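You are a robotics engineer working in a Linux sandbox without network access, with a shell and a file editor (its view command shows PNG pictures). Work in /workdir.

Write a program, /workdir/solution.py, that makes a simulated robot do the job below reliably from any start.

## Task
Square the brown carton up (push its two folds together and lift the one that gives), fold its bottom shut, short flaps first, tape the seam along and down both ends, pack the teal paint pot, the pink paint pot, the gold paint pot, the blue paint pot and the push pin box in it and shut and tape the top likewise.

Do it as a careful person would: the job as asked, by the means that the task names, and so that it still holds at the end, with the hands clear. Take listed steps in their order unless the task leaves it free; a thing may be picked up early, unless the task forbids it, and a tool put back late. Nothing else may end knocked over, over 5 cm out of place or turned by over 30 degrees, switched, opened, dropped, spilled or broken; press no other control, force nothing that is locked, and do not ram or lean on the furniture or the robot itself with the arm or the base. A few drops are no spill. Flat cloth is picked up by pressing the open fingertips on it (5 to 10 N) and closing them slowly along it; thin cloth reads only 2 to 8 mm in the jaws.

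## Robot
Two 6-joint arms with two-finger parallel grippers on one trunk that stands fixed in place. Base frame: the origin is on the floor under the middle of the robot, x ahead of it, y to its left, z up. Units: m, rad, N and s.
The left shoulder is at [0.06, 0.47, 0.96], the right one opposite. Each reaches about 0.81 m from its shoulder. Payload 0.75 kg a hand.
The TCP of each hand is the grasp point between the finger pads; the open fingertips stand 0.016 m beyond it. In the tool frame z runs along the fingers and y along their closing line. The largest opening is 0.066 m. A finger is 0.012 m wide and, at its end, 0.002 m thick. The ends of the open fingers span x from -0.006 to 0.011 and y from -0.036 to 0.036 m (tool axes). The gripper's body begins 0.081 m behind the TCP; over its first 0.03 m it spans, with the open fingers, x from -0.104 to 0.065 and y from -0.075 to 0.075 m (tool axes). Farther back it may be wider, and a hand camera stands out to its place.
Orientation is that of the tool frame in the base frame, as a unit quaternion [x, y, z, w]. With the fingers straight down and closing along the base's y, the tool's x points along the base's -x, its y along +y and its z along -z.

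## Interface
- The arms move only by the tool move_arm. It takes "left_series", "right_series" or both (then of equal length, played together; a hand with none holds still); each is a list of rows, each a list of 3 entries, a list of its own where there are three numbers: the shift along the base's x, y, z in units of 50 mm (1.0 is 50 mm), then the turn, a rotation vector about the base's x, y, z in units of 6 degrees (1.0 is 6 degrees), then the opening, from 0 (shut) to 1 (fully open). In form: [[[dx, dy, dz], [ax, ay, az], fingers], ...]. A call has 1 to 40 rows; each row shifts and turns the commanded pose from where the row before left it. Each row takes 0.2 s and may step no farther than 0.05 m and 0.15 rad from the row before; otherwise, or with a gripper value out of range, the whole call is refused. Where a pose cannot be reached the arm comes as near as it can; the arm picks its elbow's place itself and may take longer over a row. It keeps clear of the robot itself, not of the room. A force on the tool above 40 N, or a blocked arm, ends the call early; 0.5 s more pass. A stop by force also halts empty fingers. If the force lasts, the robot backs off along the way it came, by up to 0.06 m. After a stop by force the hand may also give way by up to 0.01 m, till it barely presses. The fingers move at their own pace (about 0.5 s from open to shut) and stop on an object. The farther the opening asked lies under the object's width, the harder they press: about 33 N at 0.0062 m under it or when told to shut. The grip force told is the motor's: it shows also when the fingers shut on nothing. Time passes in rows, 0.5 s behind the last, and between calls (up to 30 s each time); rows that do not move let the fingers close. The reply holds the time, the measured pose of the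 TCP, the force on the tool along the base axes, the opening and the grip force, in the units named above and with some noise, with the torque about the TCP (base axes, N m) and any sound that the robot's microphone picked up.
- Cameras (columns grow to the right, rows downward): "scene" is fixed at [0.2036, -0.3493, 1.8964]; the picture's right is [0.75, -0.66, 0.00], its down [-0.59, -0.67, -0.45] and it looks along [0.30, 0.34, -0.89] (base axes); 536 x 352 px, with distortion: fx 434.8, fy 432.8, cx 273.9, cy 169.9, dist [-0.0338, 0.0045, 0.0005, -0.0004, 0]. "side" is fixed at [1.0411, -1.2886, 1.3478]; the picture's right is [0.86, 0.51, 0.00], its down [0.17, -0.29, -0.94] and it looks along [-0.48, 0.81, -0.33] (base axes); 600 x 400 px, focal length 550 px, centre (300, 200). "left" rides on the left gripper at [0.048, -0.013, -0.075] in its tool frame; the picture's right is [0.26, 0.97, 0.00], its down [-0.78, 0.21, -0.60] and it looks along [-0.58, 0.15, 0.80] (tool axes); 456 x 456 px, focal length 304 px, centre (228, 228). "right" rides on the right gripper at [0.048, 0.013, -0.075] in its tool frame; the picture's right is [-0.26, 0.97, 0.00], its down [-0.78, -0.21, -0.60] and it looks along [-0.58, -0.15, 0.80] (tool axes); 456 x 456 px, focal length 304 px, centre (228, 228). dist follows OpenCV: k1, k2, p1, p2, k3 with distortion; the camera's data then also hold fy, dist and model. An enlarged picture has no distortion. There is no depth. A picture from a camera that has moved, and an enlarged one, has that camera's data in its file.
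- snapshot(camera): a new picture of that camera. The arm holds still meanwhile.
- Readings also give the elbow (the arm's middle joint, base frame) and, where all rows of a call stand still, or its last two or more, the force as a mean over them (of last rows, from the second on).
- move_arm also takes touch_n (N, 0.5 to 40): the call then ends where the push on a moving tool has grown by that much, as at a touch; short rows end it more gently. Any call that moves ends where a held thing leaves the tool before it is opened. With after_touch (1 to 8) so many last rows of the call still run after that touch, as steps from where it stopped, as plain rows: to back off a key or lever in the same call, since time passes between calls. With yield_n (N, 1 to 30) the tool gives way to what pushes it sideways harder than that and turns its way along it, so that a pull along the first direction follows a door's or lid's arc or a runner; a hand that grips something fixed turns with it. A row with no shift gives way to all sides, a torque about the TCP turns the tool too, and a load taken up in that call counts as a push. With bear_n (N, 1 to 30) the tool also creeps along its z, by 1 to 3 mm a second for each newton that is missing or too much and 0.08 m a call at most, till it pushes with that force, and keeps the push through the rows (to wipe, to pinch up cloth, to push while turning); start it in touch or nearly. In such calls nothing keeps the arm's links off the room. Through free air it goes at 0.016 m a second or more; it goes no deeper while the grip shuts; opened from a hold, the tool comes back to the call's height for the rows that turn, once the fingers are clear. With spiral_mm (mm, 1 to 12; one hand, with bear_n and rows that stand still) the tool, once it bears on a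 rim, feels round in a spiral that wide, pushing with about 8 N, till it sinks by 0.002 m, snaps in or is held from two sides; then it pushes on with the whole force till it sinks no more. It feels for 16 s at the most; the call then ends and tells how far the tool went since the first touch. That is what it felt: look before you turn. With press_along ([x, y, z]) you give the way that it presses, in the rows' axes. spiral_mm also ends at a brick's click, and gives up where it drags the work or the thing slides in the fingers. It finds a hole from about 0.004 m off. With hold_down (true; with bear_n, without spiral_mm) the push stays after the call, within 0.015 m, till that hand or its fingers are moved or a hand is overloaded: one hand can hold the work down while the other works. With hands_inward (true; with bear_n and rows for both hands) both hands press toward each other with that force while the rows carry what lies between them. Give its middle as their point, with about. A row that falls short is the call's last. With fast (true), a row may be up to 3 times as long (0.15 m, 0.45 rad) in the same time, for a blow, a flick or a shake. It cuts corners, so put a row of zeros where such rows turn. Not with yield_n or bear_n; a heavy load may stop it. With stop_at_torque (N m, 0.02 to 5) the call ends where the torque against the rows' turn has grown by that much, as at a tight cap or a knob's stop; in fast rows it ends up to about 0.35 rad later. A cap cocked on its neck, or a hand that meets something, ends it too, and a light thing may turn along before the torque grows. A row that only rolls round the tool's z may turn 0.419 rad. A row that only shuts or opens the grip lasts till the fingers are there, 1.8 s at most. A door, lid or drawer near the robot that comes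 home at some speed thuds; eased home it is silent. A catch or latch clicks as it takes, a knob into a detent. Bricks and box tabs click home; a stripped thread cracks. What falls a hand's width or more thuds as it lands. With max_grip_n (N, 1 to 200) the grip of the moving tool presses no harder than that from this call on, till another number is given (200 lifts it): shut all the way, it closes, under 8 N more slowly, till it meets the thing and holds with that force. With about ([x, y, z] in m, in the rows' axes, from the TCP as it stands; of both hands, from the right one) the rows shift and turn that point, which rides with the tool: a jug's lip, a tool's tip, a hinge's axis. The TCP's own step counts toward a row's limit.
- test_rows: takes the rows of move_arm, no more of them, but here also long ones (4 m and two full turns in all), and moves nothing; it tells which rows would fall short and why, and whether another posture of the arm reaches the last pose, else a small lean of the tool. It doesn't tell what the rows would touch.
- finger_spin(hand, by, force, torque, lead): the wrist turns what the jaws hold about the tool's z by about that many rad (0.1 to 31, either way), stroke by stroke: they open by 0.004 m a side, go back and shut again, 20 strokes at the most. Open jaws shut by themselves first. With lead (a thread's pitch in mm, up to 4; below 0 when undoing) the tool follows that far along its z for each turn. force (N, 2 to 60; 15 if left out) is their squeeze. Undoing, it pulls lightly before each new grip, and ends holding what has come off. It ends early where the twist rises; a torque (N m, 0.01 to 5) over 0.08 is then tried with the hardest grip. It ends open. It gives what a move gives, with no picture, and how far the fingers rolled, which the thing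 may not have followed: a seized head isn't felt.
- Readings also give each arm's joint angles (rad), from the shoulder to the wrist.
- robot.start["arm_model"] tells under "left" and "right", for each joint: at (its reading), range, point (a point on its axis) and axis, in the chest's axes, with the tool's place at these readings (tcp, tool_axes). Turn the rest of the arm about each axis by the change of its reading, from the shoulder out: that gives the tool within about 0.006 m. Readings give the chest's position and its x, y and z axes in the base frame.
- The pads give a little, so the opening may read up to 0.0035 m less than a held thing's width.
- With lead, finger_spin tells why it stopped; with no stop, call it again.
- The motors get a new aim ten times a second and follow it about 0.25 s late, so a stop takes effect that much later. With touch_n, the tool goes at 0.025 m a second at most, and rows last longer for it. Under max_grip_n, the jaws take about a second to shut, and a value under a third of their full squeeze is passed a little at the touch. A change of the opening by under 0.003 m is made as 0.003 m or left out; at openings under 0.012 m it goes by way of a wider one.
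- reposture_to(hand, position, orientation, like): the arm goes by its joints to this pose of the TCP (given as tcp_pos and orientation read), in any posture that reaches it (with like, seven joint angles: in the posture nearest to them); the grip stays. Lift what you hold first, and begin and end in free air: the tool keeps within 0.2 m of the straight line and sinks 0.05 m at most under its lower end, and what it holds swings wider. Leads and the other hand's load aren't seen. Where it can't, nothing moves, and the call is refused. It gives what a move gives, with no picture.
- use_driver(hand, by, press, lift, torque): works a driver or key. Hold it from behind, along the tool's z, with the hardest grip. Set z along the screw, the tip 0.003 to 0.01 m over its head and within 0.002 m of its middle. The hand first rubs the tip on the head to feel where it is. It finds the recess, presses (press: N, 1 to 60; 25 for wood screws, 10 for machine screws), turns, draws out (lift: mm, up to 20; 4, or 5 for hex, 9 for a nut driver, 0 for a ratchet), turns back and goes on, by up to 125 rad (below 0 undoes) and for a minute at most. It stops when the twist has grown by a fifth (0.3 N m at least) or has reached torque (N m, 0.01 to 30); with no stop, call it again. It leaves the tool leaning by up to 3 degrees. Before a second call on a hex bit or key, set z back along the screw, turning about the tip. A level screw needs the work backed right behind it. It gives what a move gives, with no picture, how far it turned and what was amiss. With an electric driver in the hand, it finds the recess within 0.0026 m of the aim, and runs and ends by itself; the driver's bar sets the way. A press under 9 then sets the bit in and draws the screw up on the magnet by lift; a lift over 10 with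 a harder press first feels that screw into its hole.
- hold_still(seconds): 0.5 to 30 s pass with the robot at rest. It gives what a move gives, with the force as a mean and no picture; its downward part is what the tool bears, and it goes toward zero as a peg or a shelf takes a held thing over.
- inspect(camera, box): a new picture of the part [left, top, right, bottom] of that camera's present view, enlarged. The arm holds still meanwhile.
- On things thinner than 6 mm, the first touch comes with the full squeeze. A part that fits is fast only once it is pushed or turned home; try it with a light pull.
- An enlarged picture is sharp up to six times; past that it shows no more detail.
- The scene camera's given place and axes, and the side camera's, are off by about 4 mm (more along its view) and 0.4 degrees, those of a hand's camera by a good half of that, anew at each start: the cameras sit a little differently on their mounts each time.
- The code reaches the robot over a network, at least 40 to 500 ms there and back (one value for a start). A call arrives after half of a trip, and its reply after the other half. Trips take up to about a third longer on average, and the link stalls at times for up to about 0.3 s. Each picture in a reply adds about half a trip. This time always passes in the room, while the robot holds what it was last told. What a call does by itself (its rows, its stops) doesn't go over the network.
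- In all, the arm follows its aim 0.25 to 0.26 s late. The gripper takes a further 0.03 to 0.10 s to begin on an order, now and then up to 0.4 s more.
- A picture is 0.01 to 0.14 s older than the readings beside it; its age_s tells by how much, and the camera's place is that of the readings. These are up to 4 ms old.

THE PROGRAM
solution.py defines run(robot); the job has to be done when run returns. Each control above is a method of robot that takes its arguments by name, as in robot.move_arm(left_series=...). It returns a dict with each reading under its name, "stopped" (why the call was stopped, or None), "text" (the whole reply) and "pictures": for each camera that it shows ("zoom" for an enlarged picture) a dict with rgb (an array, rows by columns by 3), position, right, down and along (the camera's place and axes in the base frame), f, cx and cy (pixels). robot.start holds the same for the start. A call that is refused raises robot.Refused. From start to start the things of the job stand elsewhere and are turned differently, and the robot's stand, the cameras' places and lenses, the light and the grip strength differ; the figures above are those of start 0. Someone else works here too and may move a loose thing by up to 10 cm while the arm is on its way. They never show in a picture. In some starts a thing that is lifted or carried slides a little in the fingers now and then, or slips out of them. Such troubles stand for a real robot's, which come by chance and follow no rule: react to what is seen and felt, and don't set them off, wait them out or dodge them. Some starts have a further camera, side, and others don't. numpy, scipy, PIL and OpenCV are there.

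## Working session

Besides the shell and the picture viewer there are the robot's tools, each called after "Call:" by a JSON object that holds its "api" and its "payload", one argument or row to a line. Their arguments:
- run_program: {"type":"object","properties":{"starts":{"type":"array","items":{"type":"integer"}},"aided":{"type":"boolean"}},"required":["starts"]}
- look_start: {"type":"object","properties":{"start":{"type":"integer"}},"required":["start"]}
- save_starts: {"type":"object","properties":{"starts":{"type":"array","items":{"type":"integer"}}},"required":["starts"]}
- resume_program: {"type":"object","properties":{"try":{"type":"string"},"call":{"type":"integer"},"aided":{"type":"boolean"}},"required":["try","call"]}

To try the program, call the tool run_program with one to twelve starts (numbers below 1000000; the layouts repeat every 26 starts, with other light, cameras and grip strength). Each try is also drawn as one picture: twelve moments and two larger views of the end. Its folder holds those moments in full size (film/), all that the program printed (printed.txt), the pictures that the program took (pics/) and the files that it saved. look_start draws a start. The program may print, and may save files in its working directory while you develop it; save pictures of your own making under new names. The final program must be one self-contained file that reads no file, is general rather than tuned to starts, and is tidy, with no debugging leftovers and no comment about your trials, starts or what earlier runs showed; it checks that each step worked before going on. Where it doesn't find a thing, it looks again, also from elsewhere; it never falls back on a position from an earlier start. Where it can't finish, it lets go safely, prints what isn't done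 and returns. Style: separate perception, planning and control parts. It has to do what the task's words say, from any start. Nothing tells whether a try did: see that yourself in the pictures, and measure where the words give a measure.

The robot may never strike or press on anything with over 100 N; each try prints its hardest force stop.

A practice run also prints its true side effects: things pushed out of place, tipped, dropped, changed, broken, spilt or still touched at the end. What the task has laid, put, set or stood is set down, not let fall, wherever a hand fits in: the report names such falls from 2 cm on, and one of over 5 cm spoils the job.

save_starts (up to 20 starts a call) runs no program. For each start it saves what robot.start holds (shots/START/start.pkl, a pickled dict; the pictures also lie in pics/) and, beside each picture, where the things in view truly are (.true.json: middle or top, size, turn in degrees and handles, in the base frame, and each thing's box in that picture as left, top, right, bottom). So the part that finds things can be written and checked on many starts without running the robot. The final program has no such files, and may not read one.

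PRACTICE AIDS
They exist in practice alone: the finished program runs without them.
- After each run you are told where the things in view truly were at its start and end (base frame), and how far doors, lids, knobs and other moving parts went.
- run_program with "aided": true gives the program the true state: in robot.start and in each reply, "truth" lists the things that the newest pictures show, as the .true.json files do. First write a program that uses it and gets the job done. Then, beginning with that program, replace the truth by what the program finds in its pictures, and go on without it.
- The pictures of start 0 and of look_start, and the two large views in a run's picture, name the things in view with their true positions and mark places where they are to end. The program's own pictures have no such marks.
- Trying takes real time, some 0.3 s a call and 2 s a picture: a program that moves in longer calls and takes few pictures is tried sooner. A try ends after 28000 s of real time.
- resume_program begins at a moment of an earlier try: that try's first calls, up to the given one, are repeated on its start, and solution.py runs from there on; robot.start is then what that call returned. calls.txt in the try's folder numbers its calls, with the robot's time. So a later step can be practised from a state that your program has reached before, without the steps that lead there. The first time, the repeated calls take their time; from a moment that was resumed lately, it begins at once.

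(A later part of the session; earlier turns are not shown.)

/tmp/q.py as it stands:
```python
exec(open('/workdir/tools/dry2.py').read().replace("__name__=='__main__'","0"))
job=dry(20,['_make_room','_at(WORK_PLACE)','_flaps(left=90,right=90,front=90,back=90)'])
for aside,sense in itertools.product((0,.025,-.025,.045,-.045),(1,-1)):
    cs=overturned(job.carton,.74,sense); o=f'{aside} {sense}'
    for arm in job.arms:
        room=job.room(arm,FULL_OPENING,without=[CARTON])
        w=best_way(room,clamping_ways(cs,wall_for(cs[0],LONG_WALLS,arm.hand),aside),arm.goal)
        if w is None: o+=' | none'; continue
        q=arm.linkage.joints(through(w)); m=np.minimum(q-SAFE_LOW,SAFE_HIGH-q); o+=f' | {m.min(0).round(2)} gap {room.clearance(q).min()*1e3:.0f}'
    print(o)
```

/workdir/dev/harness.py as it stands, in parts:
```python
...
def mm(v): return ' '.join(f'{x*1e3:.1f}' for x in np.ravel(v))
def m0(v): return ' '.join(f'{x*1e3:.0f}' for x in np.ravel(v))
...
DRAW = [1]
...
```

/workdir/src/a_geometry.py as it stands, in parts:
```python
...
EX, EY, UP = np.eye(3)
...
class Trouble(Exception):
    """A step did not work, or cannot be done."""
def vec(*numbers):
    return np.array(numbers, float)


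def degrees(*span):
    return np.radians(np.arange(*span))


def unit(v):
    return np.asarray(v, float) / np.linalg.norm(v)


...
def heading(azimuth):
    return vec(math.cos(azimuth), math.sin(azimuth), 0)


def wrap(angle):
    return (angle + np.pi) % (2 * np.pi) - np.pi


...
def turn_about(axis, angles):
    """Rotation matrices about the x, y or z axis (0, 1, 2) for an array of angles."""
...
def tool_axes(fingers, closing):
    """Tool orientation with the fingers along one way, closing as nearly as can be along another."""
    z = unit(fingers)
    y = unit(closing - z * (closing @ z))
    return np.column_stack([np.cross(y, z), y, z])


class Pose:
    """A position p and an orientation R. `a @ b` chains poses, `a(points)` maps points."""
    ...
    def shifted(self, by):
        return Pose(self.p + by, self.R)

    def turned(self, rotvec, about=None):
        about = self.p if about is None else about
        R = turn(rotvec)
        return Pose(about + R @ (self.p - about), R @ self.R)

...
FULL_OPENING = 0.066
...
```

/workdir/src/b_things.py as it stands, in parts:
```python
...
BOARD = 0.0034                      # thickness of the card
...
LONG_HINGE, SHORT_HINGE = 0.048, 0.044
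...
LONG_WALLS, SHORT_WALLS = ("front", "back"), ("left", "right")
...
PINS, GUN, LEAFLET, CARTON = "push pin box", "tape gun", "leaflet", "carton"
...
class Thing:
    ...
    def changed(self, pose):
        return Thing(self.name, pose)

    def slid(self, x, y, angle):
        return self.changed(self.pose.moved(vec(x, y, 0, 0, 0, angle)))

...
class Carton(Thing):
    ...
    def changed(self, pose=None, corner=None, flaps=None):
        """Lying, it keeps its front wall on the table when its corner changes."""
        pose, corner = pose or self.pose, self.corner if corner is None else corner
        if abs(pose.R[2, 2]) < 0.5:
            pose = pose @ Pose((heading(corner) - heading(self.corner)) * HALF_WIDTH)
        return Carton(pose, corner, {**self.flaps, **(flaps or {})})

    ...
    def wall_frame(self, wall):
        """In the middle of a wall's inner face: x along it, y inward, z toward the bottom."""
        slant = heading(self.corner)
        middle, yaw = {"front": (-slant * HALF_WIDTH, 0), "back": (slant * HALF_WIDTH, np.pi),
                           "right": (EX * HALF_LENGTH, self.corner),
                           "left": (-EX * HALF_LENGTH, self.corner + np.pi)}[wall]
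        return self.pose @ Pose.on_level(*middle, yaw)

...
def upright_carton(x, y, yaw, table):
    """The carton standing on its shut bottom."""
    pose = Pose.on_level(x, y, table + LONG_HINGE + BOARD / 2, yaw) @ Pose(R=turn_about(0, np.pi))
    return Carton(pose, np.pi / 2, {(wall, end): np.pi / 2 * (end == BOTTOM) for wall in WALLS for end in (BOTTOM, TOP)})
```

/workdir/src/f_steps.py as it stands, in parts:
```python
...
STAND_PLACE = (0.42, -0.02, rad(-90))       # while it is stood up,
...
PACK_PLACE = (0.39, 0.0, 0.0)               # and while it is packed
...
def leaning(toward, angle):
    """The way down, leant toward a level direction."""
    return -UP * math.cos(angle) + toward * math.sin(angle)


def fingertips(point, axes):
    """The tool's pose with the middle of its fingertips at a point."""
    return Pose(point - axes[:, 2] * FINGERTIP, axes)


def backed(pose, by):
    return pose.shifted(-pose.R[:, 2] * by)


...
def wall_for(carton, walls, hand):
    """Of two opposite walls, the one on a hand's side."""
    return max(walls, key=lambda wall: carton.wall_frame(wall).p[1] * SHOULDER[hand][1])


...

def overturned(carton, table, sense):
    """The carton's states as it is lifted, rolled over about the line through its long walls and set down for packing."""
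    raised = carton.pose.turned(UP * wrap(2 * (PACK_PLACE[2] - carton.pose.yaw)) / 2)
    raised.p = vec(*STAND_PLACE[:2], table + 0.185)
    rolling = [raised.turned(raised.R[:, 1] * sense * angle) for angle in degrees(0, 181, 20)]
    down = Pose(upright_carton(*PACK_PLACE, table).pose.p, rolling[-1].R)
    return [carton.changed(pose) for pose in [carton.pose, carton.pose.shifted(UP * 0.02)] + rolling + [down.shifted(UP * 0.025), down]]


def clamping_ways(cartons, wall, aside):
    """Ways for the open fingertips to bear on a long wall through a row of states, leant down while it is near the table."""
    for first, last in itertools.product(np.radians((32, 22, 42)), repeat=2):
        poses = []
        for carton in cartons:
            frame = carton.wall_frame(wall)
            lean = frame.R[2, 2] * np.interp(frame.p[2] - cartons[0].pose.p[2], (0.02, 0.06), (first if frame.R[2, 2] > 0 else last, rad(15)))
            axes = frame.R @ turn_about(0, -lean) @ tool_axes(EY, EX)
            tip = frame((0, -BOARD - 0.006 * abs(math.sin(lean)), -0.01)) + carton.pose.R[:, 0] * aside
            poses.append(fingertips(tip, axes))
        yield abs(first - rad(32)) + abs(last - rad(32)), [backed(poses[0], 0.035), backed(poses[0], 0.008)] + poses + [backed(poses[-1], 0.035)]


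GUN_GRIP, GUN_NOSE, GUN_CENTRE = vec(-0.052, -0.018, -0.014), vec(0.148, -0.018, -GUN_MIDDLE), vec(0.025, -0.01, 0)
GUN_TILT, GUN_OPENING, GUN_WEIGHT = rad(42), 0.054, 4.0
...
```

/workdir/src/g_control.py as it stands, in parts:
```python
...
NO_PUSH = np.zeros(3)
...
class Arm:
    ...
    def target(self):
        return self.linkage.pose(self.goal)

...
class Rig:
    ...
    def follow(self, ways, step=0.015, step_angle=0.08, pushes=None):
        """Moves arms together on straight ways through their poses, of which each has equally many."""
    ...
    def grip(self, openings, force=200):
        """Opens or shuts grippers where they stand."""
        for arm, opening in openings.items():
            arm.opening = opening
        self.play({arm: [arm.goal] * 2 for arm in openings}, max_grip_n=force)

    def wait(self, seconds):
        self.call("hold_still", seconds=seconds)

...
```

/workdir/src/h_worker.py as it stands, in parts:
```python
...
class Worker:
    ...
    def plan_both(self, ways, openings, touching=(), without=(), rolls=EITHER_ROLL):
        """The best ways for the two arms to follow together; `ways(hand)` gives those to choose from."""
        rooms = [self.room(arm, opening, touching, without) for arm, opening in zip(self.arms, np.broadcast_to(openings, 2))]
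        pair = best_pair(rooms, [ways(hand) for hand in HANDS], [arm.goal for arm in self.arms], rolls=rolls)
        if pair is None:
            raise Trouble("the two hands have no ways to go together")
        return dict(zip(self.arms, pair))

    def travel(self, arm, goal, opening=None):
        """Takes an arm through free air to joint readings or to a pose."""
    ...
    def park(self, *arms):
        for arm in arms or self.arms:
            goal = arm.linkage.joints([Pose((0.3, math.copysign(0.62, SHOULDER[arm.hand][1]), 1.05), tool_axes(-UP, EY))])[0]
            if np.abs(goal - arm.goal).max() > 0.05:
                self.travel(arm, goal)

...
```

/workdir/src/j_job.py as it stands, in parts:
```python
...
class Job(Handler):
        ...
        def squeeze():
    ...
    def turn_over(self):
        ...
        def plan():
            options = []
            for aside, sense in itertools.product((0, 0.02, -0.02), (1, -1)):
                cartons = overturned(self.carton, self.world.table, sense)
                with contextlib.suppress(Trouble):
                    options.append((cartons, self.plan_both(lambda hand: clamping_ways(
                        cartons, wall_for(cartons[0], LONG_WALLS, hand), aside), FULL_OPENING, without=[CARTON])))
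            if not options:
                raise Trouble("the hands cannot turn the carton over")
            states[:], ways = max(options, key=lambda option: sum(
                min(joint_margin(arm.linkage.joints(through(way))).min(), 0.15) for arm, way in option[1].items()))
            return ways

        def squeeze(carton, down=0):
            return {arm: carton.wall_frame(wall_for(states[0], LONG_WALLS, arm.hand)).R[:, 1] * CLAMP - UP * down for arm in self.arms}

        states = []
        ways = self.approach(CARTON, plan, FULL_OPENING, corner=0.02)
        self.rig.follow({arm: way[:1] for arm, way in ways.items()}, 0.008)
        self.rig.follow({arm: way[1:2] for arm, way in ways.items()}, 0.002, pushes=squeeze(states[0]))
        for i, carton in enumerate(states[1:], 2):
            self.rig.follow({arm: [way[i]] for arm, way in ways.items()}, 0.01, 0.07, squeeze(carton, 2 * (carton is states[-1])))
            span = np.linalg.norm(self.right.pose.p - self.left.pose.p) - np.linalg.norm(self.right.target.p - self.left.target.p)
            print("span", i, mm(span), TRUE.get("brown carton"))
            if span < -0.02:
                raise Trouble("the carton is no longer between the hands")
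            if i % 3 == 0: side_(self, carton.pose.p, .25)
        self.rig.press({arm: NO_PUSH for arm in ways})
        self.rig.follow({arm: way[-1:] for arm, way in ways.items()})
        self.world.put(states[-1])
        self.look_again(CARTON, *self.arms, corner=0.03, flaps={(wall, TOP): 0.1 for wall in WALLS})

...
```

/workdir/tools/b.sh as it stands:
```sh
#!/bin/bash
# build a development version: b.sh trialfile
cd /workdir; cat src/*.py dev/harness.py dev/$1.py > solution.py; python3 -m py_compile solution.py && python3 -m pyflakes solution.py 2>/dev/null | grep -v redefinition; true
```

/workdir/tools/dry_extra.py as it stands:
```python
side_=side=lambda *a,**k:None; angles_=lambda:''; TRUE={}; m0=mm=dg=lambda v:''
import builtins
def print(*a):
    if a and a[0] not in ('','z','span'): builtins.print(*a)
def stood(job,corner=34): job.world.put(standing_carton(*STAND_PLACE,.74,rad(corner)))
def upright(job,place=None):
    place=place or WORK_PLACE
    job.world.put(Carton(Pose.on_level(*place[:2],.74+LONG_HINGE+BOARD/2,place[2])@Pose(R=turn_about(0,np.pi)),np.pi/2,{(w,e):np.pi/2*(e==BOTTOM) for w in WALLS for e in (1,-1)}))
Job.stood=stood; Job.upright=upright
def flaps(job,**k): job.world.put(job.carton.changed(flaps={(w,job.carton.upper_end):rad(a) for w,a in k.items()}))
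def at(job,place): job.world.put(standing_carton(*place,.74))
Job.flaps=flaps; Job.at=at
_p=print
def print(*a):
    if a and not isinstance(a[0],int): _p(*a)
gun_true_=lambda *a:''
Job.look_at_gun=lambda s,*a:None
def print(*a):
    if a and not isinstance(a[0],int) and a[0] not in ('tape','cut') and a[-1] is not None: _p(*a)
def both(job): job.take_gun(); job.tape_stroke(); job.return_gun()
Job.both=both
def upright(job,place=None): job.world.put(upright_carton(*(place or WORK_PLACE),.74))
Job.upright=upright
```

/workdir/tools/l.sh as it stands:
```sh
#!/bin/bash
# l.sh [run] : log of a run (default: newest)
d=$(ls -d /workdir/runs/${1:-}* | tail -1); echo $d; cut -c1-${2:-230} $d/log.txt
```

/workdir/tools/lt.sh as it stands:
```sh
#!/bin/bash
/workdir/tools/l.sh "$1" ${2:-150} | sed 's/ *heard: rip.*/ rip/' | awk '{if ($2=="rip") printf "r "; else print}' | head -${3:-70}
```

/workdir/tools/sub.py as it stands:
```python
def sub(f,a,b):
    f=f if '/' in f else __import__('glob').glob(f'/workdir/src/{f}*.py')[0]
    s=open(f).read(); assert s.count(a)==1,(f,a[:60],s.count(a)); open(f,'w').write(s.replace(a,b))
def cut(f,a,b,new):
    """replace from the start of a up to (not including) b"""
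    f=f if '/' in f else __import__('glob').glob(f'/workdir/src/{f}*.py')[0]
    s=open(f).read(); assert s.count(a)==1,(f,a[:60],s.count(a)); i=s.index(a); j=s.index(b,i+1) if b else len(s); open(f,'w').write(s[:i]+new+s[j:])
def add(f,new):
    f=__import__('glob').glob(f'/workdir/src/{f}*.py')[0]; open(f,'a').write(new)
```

View /workdir/view/m.png

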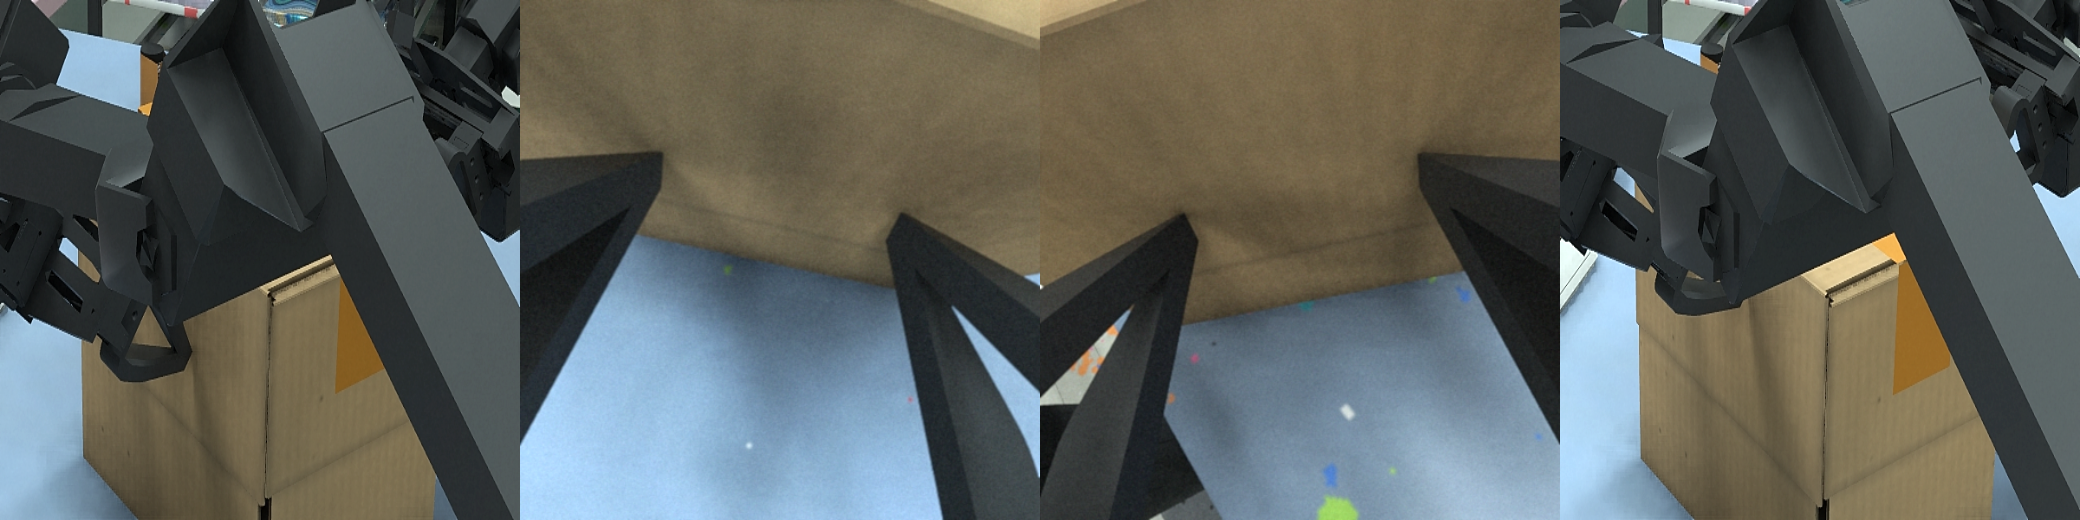

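```bash
cd /workdir; cat > dev/t7.py <<'EOF'
RESUME=('104_start4','near')
def trial(job):
    self=job; DRAW[0]=0; c=self.carton
    walls={arm:c.wall_frame(wall_for(c, LONG_WALLS, arm.hand)) for arm in self.arms}
    inw={arm: f.R[:, 1] for arm,f in walls.items()}
    def st(tag):
        t=TRUE['brown carton']; print(tag,t['centre'],t['tilt'],TRUE['brown carton back wall']['centre'],'hands',m0([a.pose.p[2] for a in self.arms]),'off',mm([(a.pose.p-a.target.p)@inw[a] for a in self.arms]))
    def pose(arm,lean,z=0):
        f=walls[arm]; ax=f.R@turn_about(0,-rad(lean))@tool_axes(EY,EX)
        if ax[:,1]@arm.target.R[:,1]<0: ax=ax@turn_about(2,np.pi)
        return fingertips(f((0,-BOARD-.006*math.sin(rad(lean)),z))-c.pose.R[:,0]*.02,ax)
    for lean,op,step in ((30,.066,.02),(0,.066,.004),(0,0,.004),(30,0,.004)):
        try:
            self.rig.follow({a:[backed(pose(a,lean),.012)] for a in self.arms}); self.rig.grip({a:op for a in self.arms})
            self.rig.follow({a:[pose(a,lean)] for a in self.arms},.003,pushes={a:inw[a]*10 for a in self.arms}); st(f'{lean} {op} contact')
            self.rig.follow({a:[pose(a,lean,.02)] for a in self.arms},step); st('   up')
            self.rig.wait(2); st('   2s')
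            self.rig.follow({a:[pose(a,lean)] for a in self.arms},.005)
            self.rig.follow({a:[backed(pose(a,lean),.012)] for a in self.arms},.004,pushes={a:NO_PUSH for a in self.arms})
        except Trouble as e: print(e)
EOF
tools/b.sh t7
```

```text
(no output)
```

Call:
{"api": "resume_program", "payload": {
  "try": "104_start4",
  "call": 357,
  "aided": true
}}

```text
start 4: the program ran to its end; ended at 888 s after 28 calls; force stops 0; side effects: none; picture: runs/105_start4/film.png
truly, at the start (base frame, m): brown carton middle [0.463, 0.092, 0.742], turned -93.0 degrees; teal paint pot middle [0.59, 0.215, 0.76], turned -79.0 degrees; brown carton inside top [0.421, 0.095, 0.818], turned -93.0 degrees; pink paint pot middle [0.61, 0.322, 0.76], turned -102.0 degrees; gold paint pot middle [0.499, -0.312, 0.76], turned -84.0 degrees; blue paint pot middle [0.743, -0.344, 0.76], turned -105.0 degrees; push pin box middle [0.463, 0.29, 0.757], turned -90.0 degrees; brown carton left bottom flap middle [0.382, 0.127, 0.748], turned to 0.0 degrees (shut 90.0, open 0.0); brown carton back bottom flap middle [0.369, -0.053, 0.751], turned to 0.0 degrees (shut 90.0, open 0.0); brown carton front bottom flap middle [0.377, 0.097, 0.742], turned to 0.0 degrees (shut 90.0, open 0.0); brown carton left wall middle [0.464, 0.123, 0.748], turned to 2.0 degrees (shut 90.0, open 0.0); brown carton back wall middle [0.455, -0.057, 0.751], turned to 178.0 degrees (shut 90.0, open 0.0); brown carton left top flap middle [0.547, 0.118, 0.748], turned to 0.0 degrees (shut 90.0, open 0.0); brown carton front top flap middle [0.549, 0.088, 0.742], turned to 0.0 degrees (shut 90.0, open 0.0); brown carton back top flap middle [0.542, -0.062,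 0.751], turned to 0.0 degrees (shut 90.0, open 0.0)
truly, at the end (base frame, m): brown carton middle [0.37, -0.118, 0.864], turned -34.0 degrees; teal paint pot middle [0.331, 0.354, 0.76], turned -79.0 degrees; brown carton inside top [0.412, -0.054, 0.906], turned -34.0 degrees; pink paint pot middle [0.61, 0.322, 0.76], turned -102.0 degrees; gold paint pot middle [0.499, -0.312, 0.76], turned -84.0 degrees; blue paint pot middle [0.743, -0.344, 0.76], turned -105.0 degrees; push pin box middle [0.454, 0.403, 0.757], turned -55.0 degrees; brown carton back wall middle [0.458, 0.008, 0.864], turned to 91.4 degrees (shut 90.0, open 0.0); brown carton front bottom flap middle [0.391, -0.086, 0.912], turned to 90.1 degrees (shut 90.0, open 0.0); brown carton back bottom flap middle [0.437, -0.024, 0.912], turned to 90.0 degrees (shut 90.0, open 0.0); brown carton front top flap middle [0.37, -0.118, 0.778], turned to -0.2 degrees (shut 90.0, open 0.0); brown carton back top flap middle [0.458, 0.007, 0.778], turned to 1.1 degrees (shut 90.0, open 0.0); brown carton left bottom flap middle [0.356, -0.018, 0.908], turned to 89.8 degrees (shut 90.0, open 0.0); brown carton left wall middle [0.325, 0.004, 0.864], turned to 88.6 degrees (shut 90.0, open 0.0); brown carton right bottom flap middle [0.471, -0.093, 0.908], turned to 89.8 degrees (shut 90.0, open 0.0); brown carton right wall middle [0.503, -0.115, 0.864], turned to 88.6 degrees (shut 90.0, open 0.0)
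truly, parts that move: brown carton left bottom flap turns from 90 (shut) to 0 (open) degrees: 0 at the start, 0 to 90 on the way, 89.8 at the end; brown carton back bottom flap turns from 90 (shut) to 0 (open) degrees: 0 at the start, 0 to 90.3 on the way, 90 at the end; brown carton front bottom flap turns from 90 (shut) to 0 (open) degrees: 0 at the start, 0 to 90.2 on the way, 90.1 at the end; brown carton left wall turns from 90 (shut) to 0 (open) degrees: 2 at the start, 2 to 88.6 on the way, 88.6 at the end; brown carton back wall turns from 90 (shut) to 0 (open) degrees: 178 at the start, 91.4 to 178 on the way, 91.4 at the end; brown carton left top flap turns from 90 (shut) to 0 (open) degrees: 0 at the start, -1 to 0 on the way, -1 at the end; brown carton front top flap turns from 90 (shut) to 0 (open) degrees: 0 at the start, -1.1 to 1.4 on the way, -0.2 at the end; brown carton back top flap turns from 90 (shut) to 0 (open) degrees: 0 at the start, 0 to 2.2 on the way, 1.1 at the end
```

```bash
cd /workdir; tools/lt.sh "" 160
```

```text
/workdir/runs/105_start4
#360 30 0.066 contact [0.374, -0.119, 0.864] 90 [0.458, 0.009, 0.864] hands 873 873 off -2.3 -0.4
#361    up [0.374, -0.118, 0.864] 90 [0.459, 0.01, 0.864] hands 892 893 off -3.5 0.9
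#362    2s [0.375, -0.118, 0.864] 90 [0.459, 0.011, 0.864] hands 894 893 off -3.6 1.2
#367 0 0.066 contact [0.375, -0.119, 0.864] 90 [0.459, 0.01, 0.864] hands 867 866 off -1.6 2.1
#368    up [0.376, -0.119, 0.882] 90 [0.461, 0.009, 0.881] hands 884 885 off -2.8 2.5
#369    2s [0.376, -0.119, 0.883] 90 [0.46, 0.009, 0.882] hands 884 885 off -2.8 2.3
#374 0 0 contact [0.375, -0.119, 0.864] 90 [0.462, 0.007, 0.864] hands 866 864 off -1.7 2.2
#375    up [0.374, -0.118, 0.884] 91 [0.463, 0.008, 0.883] hands 885 884 off -2.8 2.8
#376    2s [0.374, -0.118, 0.884] 90 [0.462, 0.007, 0.883] hands 885 885 off -1.7 2.5
#381 30 0 contact [0.372, -0.118, 0.864] 90 [0.46, 0.008, 0.864] hands 873 873 off -2.4 0.2
#382    up [0.372, -0.117, 0.864] 90 [0.46, 0.009, 0.864] hands 892 893 off -3.9 1.2
#383    2s [0.371, -0.116, 0.864] 90 [0.461, 0.009, 0.864] hands 894 893 off -4.1 1.8
#385 end, cpu 0.3 TRUE bB=90 bT=1 fB=90 lB=90 lW=89 rB=90 rW=89
```

```bash
cd /workdir; cat > dev/t7.py <<'EOF'
RESUME=('104_start4','near')
def trial(job):
    self=job; DRAW[0]=0; c=self.carton
    walls={arm:c.wall_frame(wall_for(c, LONG_WALLS, arm.hand)) for arm in self.arms}
    inw={arm: f.R[:, 1] for arm,f in walls.items()}
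    def st(tag):
        t=TRUE['brown carton']; print(tag,t['centre'],t['tilt'],TRUE['brown carton back wall']['centre'],'hands',m0([a.pose.p[2] for a in self.arms]),'camera z',[round(a.pose.R[2,0],1) for a in self.arms])
    def pose(arm,lean,z=0,flip=1):
        f=walls[arm]; ax=f.R@turn_about(0,-rad(lean))@tool_axes(EY,EX)
        if ax[2,0]*flip<0: ax=ax@turn_about(2,np.pi)
        return fingertips(f((0,-BOARD-.006*abs(math.sin(rad(lean))),z+.012))-c.pose.R[:,0]*.02,ax)
    for flip,leans in ((1,(16,11,6,0,-4)),(-1,(0,8,16,24,34))):
        if flip<0:
            self.rig.follow({a:[backed(a.target,.04)] for a in self.arms})
            for a in self.arms: self.travel(a,backed(pose(a,0,0,flip),.05))
        for lean in leans:
          try:
            self.rig.follow({a:[backed(pose(a,lean,0,flip),.012)] for a in self.arms})
            self.rig.follow({a:[pose(a,lean,0,flip)] for a in self.arms},.003,pushes={a:inw[a]*10 for a in self.arms})
            self.rig.follow({a:[pose(a,lean,.016,flip)] for a in self.arms},.004); st(f'{flip} {lean} up')
            self.rig.follow({a:[pose(a,lean,0,flip)] for a in self.arms},.005)
            self.rig.follow({a:[backed(pose(a,lean,0,flip),.012)] for a in self.arms},.004,pushes={a:NO_PUSH for a in self.arms})
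          except Trouble as e: print(e)
EOF
tools/b.sh t7
```

```text
(no output)
```

Call:
{"api": "resume_program", "payload": {
  "try": "104_start4",
  "call": 357,
  "aided": true
}}

```text
start 4: the program ran to its end; ended at 892 s after 24 calls; force stops 0; side effects: none; picture: runs/106_start4/film.png
truly, at the start (base frame, m): brown carton middle [0.463, 0.092, 0.742], turned -93.0 degrees; teal paint pot middle [0.59, 0.215, 0.76], turned -79.0 degrees; brown carton inside top [0.421, 0.095, 0.818], turned -93.0 degrees; pink paint pot middle [0.61, 0.322, 0.76], turned -102.0 degrees; gold paint pot middle [0.499, -0.312, 0.76], turned -84.0 degrees; blue paint pot middle [0.743, -0.344, 0.76], turned -105.0 degrees; push pin box middle [0.463, 0.29, 0.757], turned -90.0 degrees; brown carton left bottom flap middle [0.382, 0.127, 0.748], turned to 0.0 degrees (shut 90.0, open 0.0); brown carton back bottom flap middle [0.369, -0.053, 0.751], turned to 0.0 degrees (shut 90.0, open 0.0); brown carton front bottom flap middle [0.377, 0.097, 0.742], turned to 0.0 degrees (shut 90.0, open 0.0); brown carton left wall middle [0.464, 0.123, 0.748], turned to 2.0 degrees (shut 90.0, open 0.0); brown carton back wall middle [0.455, -0.057, 0.751], turned to 178.0 degrees (shut 90.0, open 0.0); brown carton left top flap middle [0.547, 0.118, 0.748], turned to 0.0 degrees (shut 90.0, open 0.0); brown carton front top flap middle [0.549, 0.088, 0.742], turned to 0.0 degrees (shut 90.0, open 0.0); brown carton back top flap middle [0.542, -0.062, 0.751], turned to 0.0 degrees (shut 90.0, open 0.0)
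truly, at the end (base frame, m): brown carton middle [0.374, -0.122, 0.864], turned -32.0 degrees; teal paint pot middle [0.331, 0.354, 0.76], turned -79.0 degrees; brown carton inside top [0.414, -0.057, 0.906], turned -32.0 degrees; pink paint pot middle [0.61, 0.322, 0.76], turned -102.0 degrees; gold paint pot middle [0.499, -0.312, 0.76], turned -84.0 degrees; blue paint pot middle [0.743, -0.344, 0.76], turned -105.0 degrees; push pin box middle [0.454, 0.403, 0.757], turned -55.0 degrees; brown carton back wall middle [0.458, 0.006, 0.864], turned to 91.4 degrees (shut 90.0, open 0.0); brown carton back bottom flap middle [0.438, -0.026, 0.912], turned to 90.1 degrees (shut 90.0, open 0.0); brown carton front bottom flap middle [0.394, -0.09, 0.912], turned to 90.2 degrees (shut 90.0, open 0.0); brown carton front top flap middle [0.374, -0.123, 0.778], turned to -0.6 degrees (shut 90.0, open 0.0); brown carton back top flap middle [0.458, 0.006, 0.778], turned to 0.6 degrees (shut 90.0, open 0.0); brown carton left bottom flap middle [0.357, -0.023, 0.908], turned to 89.9 degrees (shut 90.0, open 0.0); brown carton left wall middle [0.325, -0.001, 0.864], turned to 88.6 degrees (shut 90.0, open 0.0); brown carton right bottom flap middle [0.475, -0.094, 0.908], turned to 89.9 degrees (shut 90.0, open 0.0); brown carton left top flap middle [0.325, -0.001, 0.782], turned to -1.0 degrees (shut 90.0, open 0.0)
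truly, parts that move: brown carton left bottom flap turns from 90 (shut) to 0 (open) degrees: 0 at the start, 0 to 90 on the way, 89.9 at the end; brown carton back bottom flap turns from 90 (shut) to 0 (open) degrees: 0 at the start, 0 to 90.3 on the way, 90.1 at the end; brown carton front bottom flap turns from 90 (shut) to 0 (open) degrees: 0 at the start, 0 to 90.2 on the way, 90.2 at the end; brown carton left wall turns from 90 (shut) to 0 (open) degrees: 2 at the start, 2 to 88.6 on the way, 88.6 at the end; brown carton back wall turns from 90 (shut) to 0 (open) degrees: 178 at the start, 91.4 to 178 on the way, 91.4 at the end; brown carton left top flap turns from 90 (shut) to 0 (open) degrees: 0 at the start, -1 to 0 on the way, -1 at the end; brown carton front top flap turns from 90 (shut) to 0 (open) degrees: 0 at the start, -1.1 to 1.4 on the way, -0.6 at the end; brown carton back top flap turns from 90 (shut) to 0 (open) degrees: 0 at the start, 0 to 3.6 on the way, 0.6 at the end
```

```bash
cd /workdir; tools/lt.sh "" 160
```

```text
/workdir/runs/106_start4
#360 1 16 up [0.376, -0.119, 0.88] 92 [0.46, 0.009, 0.873] hands 893 901 camera z [np.float64(1.0), np.float64(1.0)]
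#365 1 11 up [0.374, -0.119, 0.879] 92 [0.459, 0.009, 0.873] hands 894 898 camera z [np.float64(1.0), np.float64(1.0)]
#370 1 6 up [0.375, -0.119, 0.88] 93 [0.459, 0.009, 0.871] hands 889 897 camera z [np.float64(1.0), np.float64(1.0)]
#375 1 0 up [0.376, -0.119, 0.877] 91 [0.461, 0.009, 0.875] hands 892 891 camera z [np.float64(1.0), np.float64(1.0)]
#377 the left arm cannot follow that way
#381 the right arm cannot follow that way
#381 the right arm cannot follow that way
#381 the right arm cannot follow that way
#381 the right arm cannot follow that way
#381 the right arm cannot follow that way
#381 end, cpu 0.5 TRUE bB=90 fB=90 lB=90 lW=89 rB=90
```

```bash
cd /workdir; cat > dev/t7.py <<'EOF'
RESUME=('104_start4','near')
def trial(job):
    self=job; DRAW[0]=0; c=self.carton; arm=self.right
    self.park(self.left)
    top=c.pose.p+UP*(LONG_HINGE+BOARD/2)-c.pose.R[:,1]*.045
    az=rad(50); sgn=1
    def pose(lean,roll,op):
        ax=tool_axes(leaning(heading(az),rad(lean)),heading(az+np.pi/2))@turn_about(2,rad(roll))
        return fingertips(top+UP*(np.abs(ax[2])@(.006,.002,0)),ax)
    for roll in (0,180,90,45):
        first=True
        for lean in (20,24,28,36,50) if roll in (0,180) else (20,30,45):
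          try:
            P=pose(lean,roll,0)
            if first: self.travel(arm,P.shifted(UP*.05),0); first=False
            self.rig.follow({arm:[P.shifted(UP*.015),P]},.01,pushes={arm:-UP*7})
            a=vec(*TRUE['brown carton inside']['centre']); p0=arm.pose.p
            d=c.pose.R[:,0]*.016*sgn; sgn=-sgn
            self.rig.follow({arm:[P.shifted(d)]},.004,pushes={arm:-UP*7+unit(d)*2})
            print(roll,lean,'x up',round(P.R[2,0],2),'carton moved',m0((vec(*TRUE['brown carton inside']['centre'])-a)@unit(d)),'hand',m0((arm.pose.p-p0)@unit(d)),TRUE['brown carton inside']['fresh'])
            self.rig.follow({arm:[P.shifted(d+UP*.02)]},pushes={arm:NO_PUSH})
          except Trouble as e: print(roll,lean,e)
EOF
tools/b.sh t7
```

```text
(no output)
```

Call:
{"api": "resume_program", "payload": {
  "try": "104_start4",
  "call": 357,
  "aided": true
}}

```text
start 4: the program ran to its end; ended at 855 s after 4 calls; force stops 0; side effects: kit carton front bottom is still touched; picture: runs/107_start4/film.png
truly, at the start (base frame, m): brown carton middle [0.463, 0.092, 0.742], turned -93.0 degrees; teal paint pot middle [0.59, 0.215, 0.76], turned -79.0 degrees; brown carton inside top [0.421, 0.095, 0.818], turned -93.0 degrees; pink paint pot middle [0.61, 0.322, 0.76], turned -102.0 degrees; gold paint pot middle [0.499, -0.312, 0.76], turned -84.0 degrees; blue paint pot middle [0.743, -0.344, 0.76], turned -105.0 degrees; push pin box middle [0.463, 0.29, 0.757], turned -90.0 degrees; brown carton left bottom flap middle [0.382, 0.127, 0.748], turned to 0.0 degrees (shut 90.0, open 0.0); brown carton back bottom flap middle [0.369, -0.053, 0.751], turned to 0.0 degrees (shut 90.0, open 0.0); brown carton front bottom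 flap middle [0.377, 0.097, 0.742], turned to 0.0 degrees (shut 90.0, open 0.0); brown carton left wall middle [0.464, 0.123, 0.748], turned to 2.0 degrees (shut 90.0, open 0.0); brown carton back wall middle [0.455, -0.057, 0.751], turned to 178.0 degrees (shut 90.0, open 0.0); brown carton left top flap middle [0.547, 0.118, 0.748], turned to 0.0 degrees (shut 90.0, open 0.0); brown carton front top flap middle [0.549, 0.088, 0.742], turned to 0.0 degrees (shut 90.0, open 0.0); brown carton back top flap middle [0.542, -0.062, 0.751], turned to 0.0 degrees (shut 90.0, open 0.0)
truly, at the end (base frame, m): brown carton middle [0.376, -0.115, 0.864], turned -32.0 degrees; teal paint pot middle [0.331, 0.354, 0.76], turned -79.0 degrees; brown carton inside top [0.417, -0.05, 0.906], turned -32.0 degrees; pink paint pot middle [0.61, 0.322, 0.76], turned -102.0 degrees; gold paint pot middle [0.499, -0.312, 0.76], turned -84.0 degrees; blue paint pot middle [0.743, -0.344, 0.76], turned -105.0 degrees; push pin box middle [0.454, 0.403, 0.757], turned -55.0 degrees; brown carton front bottom flap middle [0.396, -0.083, 0.912], turned to 90.2 degrees (shut 90.0, open 0.0); brown carton right bottom flap middle [0.477, -0.087, 0.908], turned to 90.0 degrees (shut 90.0, open 0.0); brown carton left bottom flap middle [0.36, -0.015, 0.908], turned to 90.0 degrees (shut 90.0, open 0.0); brown carton back bottom flap middle [0.441, -0.019, 0.912], turned to 90.3 degrees (shut 90.0, open 0.0); brown carton left wall middle [0.328, 0.006, 0.864], turned to 88.6 degrees (shut 90.0, open 0.0); brown carton back wall middle [0.461, 0.013, 0.864], turned to 91.4 degrees (shut 90.0, open 0.0); brown carton front top flap middle [0.375, -0.117, 0.778], turned to -2.9 degrees (shut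 90.0, open 0.0); brown carton left top flap middle [0.328, 0.007, 0.781], turned to -1.0 degrees (shut 90.0, open 0.0); brown carton back top flap middle [0.459, 0.011, 0.778], turned to 4.8 degrees (shut 90.0, open 0.0)
truly, parts that move: brown carton left bottom flap turns from 90 (shut) to 0 (open) degrees: 0 at the start, 0 to 90 on the way, 90 at the end; brown carton back bottom flap turns from 90 (shut) to 0 (open) degrees: 0 at the start, 0 to 90.3 on the way, 90.3 at the end; brown carton front bottom flap turns from 90 (shut) to 0 (open) degrees: 0 at the start, 0 to 90.2 on the way, 90.2 at the end; brown carton left wall turns from 90 (shut) to 0 (open) degrees: 2 at the start, 2 to 88.6 on the way, 88.6 at the end; brown carton back wall turns from 90 (shut) to 0 (open) degrees: 178 at the start, 91.4 to 178 on the way, 91.4 at the end; brown carton left top flap turns from 90 (shut) to 0 (open) degrees: 0 at the start, -1 to 0 on the way, -1 at the end; brown carton front top flap turns from 90 (shut) to 0 (open) degrees: 0 at the start, -2.9 to 1.4 on the way, -2.9 at the end; brown carton back top flap turns from 90 (shut) to 0 (open) degrees: 0 at the start, 0 to 4.8 on the way, 4.8 at the end
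```

```bash
cd /workdir; tools/lt.sh "" 160
```

```text
/workdir/runs/107_start4
#361 Traceback (most recent call last):
  File "solution.py", line 2126, in run
    try: trial(job)
         ~~~~~^^^^^
  File "solution.py", line 2164, in trial
    a=vec(*TRUE['brown carton inside']['centre']); p0=arm.pose.p
           ~~~~~~~~~~~~~~~~~~~~~~~~~~~^^^^^^^^^^
KeyError: 'centre'

#361 end, cpu 0.6 TRUE bB=90 bT=5 fB=90 fT=-3 lB=90 lW=89 rB=90
```

```bash
cd /workdir; sed -i "s/TRUE\['brown carton inside'\]/TRUE['brown carton']/g" dev/t7.py; tools/b.sh t7
```

```text
(no output)
```

Call:
{"api": "resume_program", "payload": {
  "try": "104_start4",
  "call": 357,
  "aided": true
}}

```text
start 4: the program ran to its end; ended at 911 s after 30 calls; force stops 0; side effects: none; picture: runs/108_start4/film.png
truly, at the start (base frame, m): brown carton middle [0.463, 0.092, 0.742], turned -93.0 degrees; teal paint pot middle [0.59, 0.215, 0.76], turned -79.0 degrees; brown carton inside top [0.421, 0.095, 0.818], turned -93.0 degrees; pink paint pot middle [0.61, 0.322, 0.76], turned -102.0 degrees; gold paint pot middle [0.499, -0.312, 0.76], turned -84.0 degrees; blue paint pot middle [0.743, -0.344, 0.76], turned -105.0 degrees; push pin box middle [0.463, 0.29, 0.757], turned -90.0 degrees; brown carton left bottom flap middle [0.382, 0.127, 0.748], turned to 0.0 degrees (shut 90.0, open 0.0); brown carton back bottom flap middle [0.369, -0.053, 0.751], turned to 0.0 degrees (shut 90.0, open 0.0); brown carton front bottom flap middle [0.377, 0.097, 0.742], turned to 0.0 degrees (shut 90.0, open 0.0); brown carton left wall middle [0.464, 0.123, 0.748], turned to 2.0 degrees (shut 90.0, open 0.0); brown carton back wall middle [0.455, -0.057, 0.751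], turned to 178.0 degrees (shut 90.0, open 0.0); brown carton left top flap middle [0.547, 0.118, 0.748], turned to 0.0 degrees (shut 90.0, open 0.0); brown carton front top flap middle [0.549, 0.088, 0.742], turned to 0.0 degrees (shut 90.0, open 0.0); brown carton back top flap middle [0.542, -0.062, 0.751], turned to 0.0 degrees (shut 90.0, open 0.0)
truly, at the end (base frame, m): brown carton middle [0.374, -0.096, 0.864], turned -31.0 degrees; teal paint pot middle [0.331, 0.354, 0.76], turned -79.0 degrees; brown carton inside top [0.414, -0.03, 0.906], turned -31.0 degrees; pink paint pot middle [0.61, 0.322, 0.76], turned -102.0 degrees; gold paint pot middle [0.499, -0.312, 0.76], turned -84.0 degrees; blue paint pot middle [0.743, -0.344, 0.76], turned -105.0 degrees; push pin box middle [0.454, 0.403, 0.757], turned -55.0 degrees; brown carton front bottom flap middle [0.394, -0.063, 0.912], turned to 90.2 degrees (shut 90.0, open 0.0); brown carton right bottom flap middle [0.474, -0.066, 0.908], turned to 89.9 degrees (shut 90.0, open 0.0); brown carton left bottom flap middle [0.356, 0.004, 0.908], turned to 89.9 degrees (shut 90.0, open 0.0); brown carton back bottom flap middle [0.437, 0.001, 0.912], turned to 90.1 degrees (shut 90.0, open 0.0); brown carton left wall middle [0.324, 0.024, 0.864], turned to 88.6 degrees (shut 90.0, open 0.0); brown carton front top flap middle [0.373, -0.097, 0.778], turned to -1.4 degrees (shut 90.0, open 0.0); brown carton back wall middle [0.456, 0.033, 0.864], turned to 91.4 degrees (shut 90.0, open 0.0); brown carton left top flap middle [0.323, 0.025, 0.782], turned to -1.0 degrees (shut 90.0, open 0.0); brown carton back top flap middle [0.456, 0.033, 0.778], turned to 0.8 degrees (shut 90.0, open 0.0)
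truly, parts that move: brown carton left bottom flap turns from 90 (shut) to 0 (open) degrees: 0 at the start, 0 to 90 on the way, 89.9 at the end; brown carton back bottom flap turns from 90 (shut) to 0 (open) degrees: 0 at the start, 0 to 90.3 on the way, 90.1 at the end; brown carton front bottom flap turns from 90 (shut) to 0 (open) degrees: 0 at the start, 0 to 90.2 on the way, 90.2 at the end; brown carton left wall turns from 90 (shut) to 0 (open) degrees: 2 at the start, 2 to 88.6 on the way, 88.6 at the end; brown carton back wall turns from 90 (shut) to 0 (open) degrees: 178 at the start, 91.4 to 178 on the way, 91.4 at the end; brown carton left top flap turns from 90 (shut) to 0 (open) degrees: 0 at the start, -1 to 0 on the way, -1 at the end; brown carton front top flap turns from 90 (shut) to 0 (open) degrees: 0 at the start, -6.3 to 1.4 on the way, -1.4 at the end; brown carton back top flap turns from 90 (shut) to 0 (open) degrees: 0 at the start, 0 to 5.1 on the way, 0.8 at the end
```

```bash
cd /workdir; tools/lt.sh "" 160
```

```text
/workdir/runs/108_start4
#362 0 20 x up -0.34 carton moved 6 hand 6 True
#365 0 24 x up -0.41 carton moved 11 hand 11 True
#368 0 28 x up -0.47 carton moved 7 hand 7 True
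#371 0 36 x up -0.59 carton moved 13 hand 14 True
#372 0 50 the right arm cannot follow that way
#373 180 20 the right arm cannot follow that way
#373 180 24 the right arm cannot follow that way
#373 180 28 the right arm cannot follow that way
#373 180 36 the right arm cannot follow that way
#373 180 50 the right arm cannot follow that way
#376 90 20 x up 0.0 carton moved 7 hand 7 True
#379 90 30 x up 0.0 carton moved 10 hand 11 True
#380 90 45 the right arm cannot follow that way
#383 45 20 x up -0.24 carton moved 9 hand 9 True
#386 45 30 x up -0.35 carton moved 10 hand 11 True
#387 45 45 the right arm cannot follow that way
#387 end, cpu 0.8 TRUE bB=90 fB=90 fT=-1 lB=90 lW=89 rB=90
```

```bash
cd /workdir; cat > /tmp/e1.py <<'EOF'
from sub import *
cut('f','''def clamping_ways''','''GUN_GRIP, GUN_NOSE''','''def clamping_ways(cartons, wall, aside):
    """Ways for the open fingertips to bear on a long wall through a row of states. Leant much, they would slip."""
    for first, last in itertools.product(np.radians((6, 0, 12)), np.radians((12, 16))):
        poses = []
        for carton in cartons:
            frame = carton.wall_frame(wall)
            lean = frame.R[2, 2] * (first if frame.R[2, 2] > 0 else last)
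            tip = frame((0, -BOARD - 0.006 * abs(math.sin(lean)), -0.01)) + carton.pose.R[:, 0] * aside
            poses.append(fingertips(tip, frame.R @ turn_about(0, -lean) @ tool_axes(EY, EX)))
        yield (first + last) * 3, [backed(poses[0], 0.035), backed(poses[0], 0.008)] + poses + [backed(poses[-1], 0.035)]


''')
EOF
PYTHONPATH=tools python3 /tmp/e1.py
sed -i 's/(0,.025,-.025,.045,-.045)/(0,.015,-.015,.03,-.03)/; s/o+=f. | {m.min/o+=f'"'"' lean {dg_(w[2])} {dg_(w[-2])} | {m.min/' /tmp/q.py; sed -i '2a dg_=lambda p:round(math.degrees(math.asin(-p.R[2,2])))' /tmp/q.py; OMP_NUM_THREADS=1 python3 /tmp/q.py
```

```text
20
0 1 | none | none
0 -1 | none lean 12 12 | [1.22 0.36 0.2  0.05 0.79 0.24] gap 17
0.015 1 | none | none
0.015 -1 | none lean 12 12 | [1.27 0.38 0.21 0.11 0.78 0.2 ] gap 17
-0.015 1 | none | none
-0.015 -1 | none | none
0.03 1 | none | none
0.03 -1 | none lean 6 12 | [1.33 0.39 0.24 0.16 0.73 0.16] gap 11
-0.03 1 | none | none
-0.03 -1 lean 12 12 | [1.45 0.05 0.5  0.91 0.52 0.32] gap 17 | none
```

```bash
cd /workdir; cat > /tmp/e1.py <<'EOF'
from sub import *
cut('f','''def overturned''','''GUN_GRIP, GUN_NOSE''','''def overturned(carton, table, sense):
    """The carton's states as it is slid straight, lifted, rolled over about the line through its long walls and set down."""
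    straight = carton.slid(*(STAND_PLACE[:2] - carton.pose.p[:2]), wrap(2 * (PACK_PLACE[2] - carton.pose.yaw)) / 2).pose
    raised = Pose((*STAND_PLACE[:2], table + 0.185), straight.R)
    rolling = [raised.turned(raised.R[:, 1] * sense * angle) for angle in degrees(0, 181, 20)]
    down = Pose(upright_carton(*PACK_PLACE, table).pose.p, rolling[-1].R)
    return [carton.changed(pose) for pose in [carton.pose, straight] + rolling + [down.shifted(UP * 0.025), down]]


def clamping_ways(cartons, wall, aside):
    """Ways for the open fingertips to bear on a long wall through a row of states. Leant much, they would not lift it."""
    for sliding, lifting, landing in itertools.product(*map(np.radians, ((20, 12, 28, 36), (6, 12), (12, 16)))):
        poses = []
        for carton in cartons:
            frame = carton.wall_frame(wall)
            lean = frame.R[2, 2] * (landing if frame.R[2, 2] < 0 else lifting if poses else sliding)
            tip = frame((0, -BOARD - 0.006 * abs(math.sin(lean)), -0.01)) + carton.pose.R[:, 0] * aside
            poses.append(fingertips(tip, frame.R @ turn_about(0, -lean) @ tool_axes(EY, EX)))
        yield sliding + (lifting + landing) * 3, [backed(poses[0], 0.035), backed(poses[0], 0.008)] + poses + [backed(poses[-1], 0.035)]


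''')
EOF
PYTHONPATH=tools python3 /tmp/e1.py; OMP_NUM_THREADS=1 python3 /tmp/q.py
```

```text
20
0 1 | none | none
0 -1 lean 36 12 | [1.44 0.08 0.25 1.   0.6  0.24] gap 11 lean 12 12 | [1.22 0.36 0.2  0.05 0.8  0.24] gap 11
0.015 1 | none | none
0.015 -1 | none lean 12 12 | [1.27 0.38 0.21 0.11 0.81 0.2 ] gap 11
-0.015 1 | none | none
-0.015 -1 lean 36 12 | [1.45 0.17 0.42 0.97 0.65 0.28] gap 11 lean 36 12 | [1.15 0.34 0.31 0.08 0.12 0.28] gap 11
0.03 1 | none | none
0.03 -1 | none lean 12 12 | [1.33 0.37 0.22 0.17 0.82 0.16] gap 11
-0.03 1 | none | none
-0.03 -1 lean 36 12 | [1.45 0.23 0.56 0.95 0.69 0.32] gap 11 | none
```

```bash
cd /workdir; cat > /tmp/e1.py <<'EOF'
from sub import *
cut('f','''def clamping_ways''','''GUN_GRIP, GUN_NOSE''','''def clamping_ways(cartons, wall):
    """Ways for the open fingertips to bear on a long wall through a row of states. Leant much, they would not lift it."""
    for sliding, landing, aside in itertools.product(np.radians((12, 24, 36)), np.radians((12, 16)), (0, 0.012, -0.012, 0.024, -0.024)):
        poses = []
        for carton in cartons:
            frame = carton.wall_frame(wall)
            lean = frame.R[2, 2] * (landing if frame.R[2, 2] < 0 else rad(8) if poses else sliding)
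            tip = frame((aside, -BOARD - 0.006 * abs(math.sin(lean)), -0.01))
            poses.append(fingertips(tip, frame.R @ turn_about(0, -lean) @ tool_axes(EY, EX)))
        yield (sliding + 2 * landing) / 3 + 12 * abs(aside), [backed(poses[0], 0.035), backed(poses[0], 0.008)] + poses + [backed(poses[-1], 0.035)]


''')
cut('j','''            options = []''','''        def squeeze(carton, down''','''            for sense in (1, -1):
                states[:] = overturned(self.carton, self.world.table, sense * np.sign(self.carton.pose.R[0, 0]) * -1)
                with contextlib.suppress(Trouble):
                    return self.plan_both(lambda hand: clamping_ways(states, wall_for(states[0], LONG_WALLS, hand)), FULL_OPENING, without=[CARTON])
            raise Trouble("the hands cannot turn the carton over")

''')
EOF
PYTHONPATH=tools python3 /tmp/e1.py
cat >> tools/dry_extra.py <<'EOF'
Job.at=lambda job,place,d=(0,0,0): at(job,vec(*place)+vec(*d))
EOF
for d in '0,0,0' '.02,0,0' '-.02,0,0' '0,.02,0' '0,-.02,0' '0,0,.1' '0,0,-.1' '.015,-.015,-.08' '0,0,np.pi'; do OMP_NUM_THREADS=1 python3 tools/dry2.py 20 _make_room "_at(WORK_PLACE,($d))" '_flaps(left=90,right=90,front=90,back=90)' turn_over; done
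```

```text
20 | turn_over 1s calls 20 ml 0.21 mr 0.13
20 | turn_over 1s calls 20 ml 0.12 mr 0.21
20 | turn_over 1s calls 20 ml 0.23 mr 0.15
20 | turn_over 1s calls 20 ml 0.25 mr 0.10
20 | turn_over 1s calls 20 ml 0.16 mr 0.18
20 | turn_over 1s calls 20 ml 0.21 mr 0.23
20 | turn_over TROUBLE the hands cannot turn the carton over
20 | turn_over TROUBLE the hands cannot turn the carton over
20 | turn_over 1s calls 20 ml 0.21 mr 0.13
```

```bash
cd /workdir; cat > /tmp/e1.py <<'EOF'
from sub import *
sub('j','''            for sense in (1, -1):
                states[:] = overturned(self.carton, self.world.table, sense * np.sign(self.carton.pose.R[0, 0]) * -1)
''','''            for skew, sense in itertools.product(np.radians((6, 12, 0, 18)), (1, -1)):
                states[:] = overturned(self.carton.slid(0, 0, skew), self.world.table, sense)
''')
sub('j','''            if i % 3 == 0: side_(self, carton.pose.p, .25)''','''            if i % 2 == 1: side_(self, carton.pose.p, .25)''')
sub('j','''TRUE.get("brown carton"))
            if span''','''[TRUE["brown carton"][k] for k in ("centre", "yaw", "tilt")] if TRUE else None, m0(carton.wall_frame("front").p))
            if span''')
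EOF
PYTHONPATH=tools python3 /tmp/e1.py
for d in '0,0,0' '0,0,.1' '0,0,-.1' '.015,-.015,-.08' '0,0,-.2'; do OMP_NUM_THREADS=1 python3 tools/dry2.py 20 _make_room "_at(WORK_PLACE,($d))" '_flaps(left=90,right=90,front=90,back=90)' turn_over; done; tools/b.sh t6
```

```text
20 | turn_over 2s calls 20 ml 0.22 mr 0.20
20 | turn_over 3s calls 20 ml 0.24 mr 0.24
20 | turn_over 2s calls 20 ml 0.21 mr 0.20
20 | turn_over 2s calls 20 ml 0.14 mr 0.23
20 | turn_over 2s calls 20 ml 0.22 mr 0.21
```

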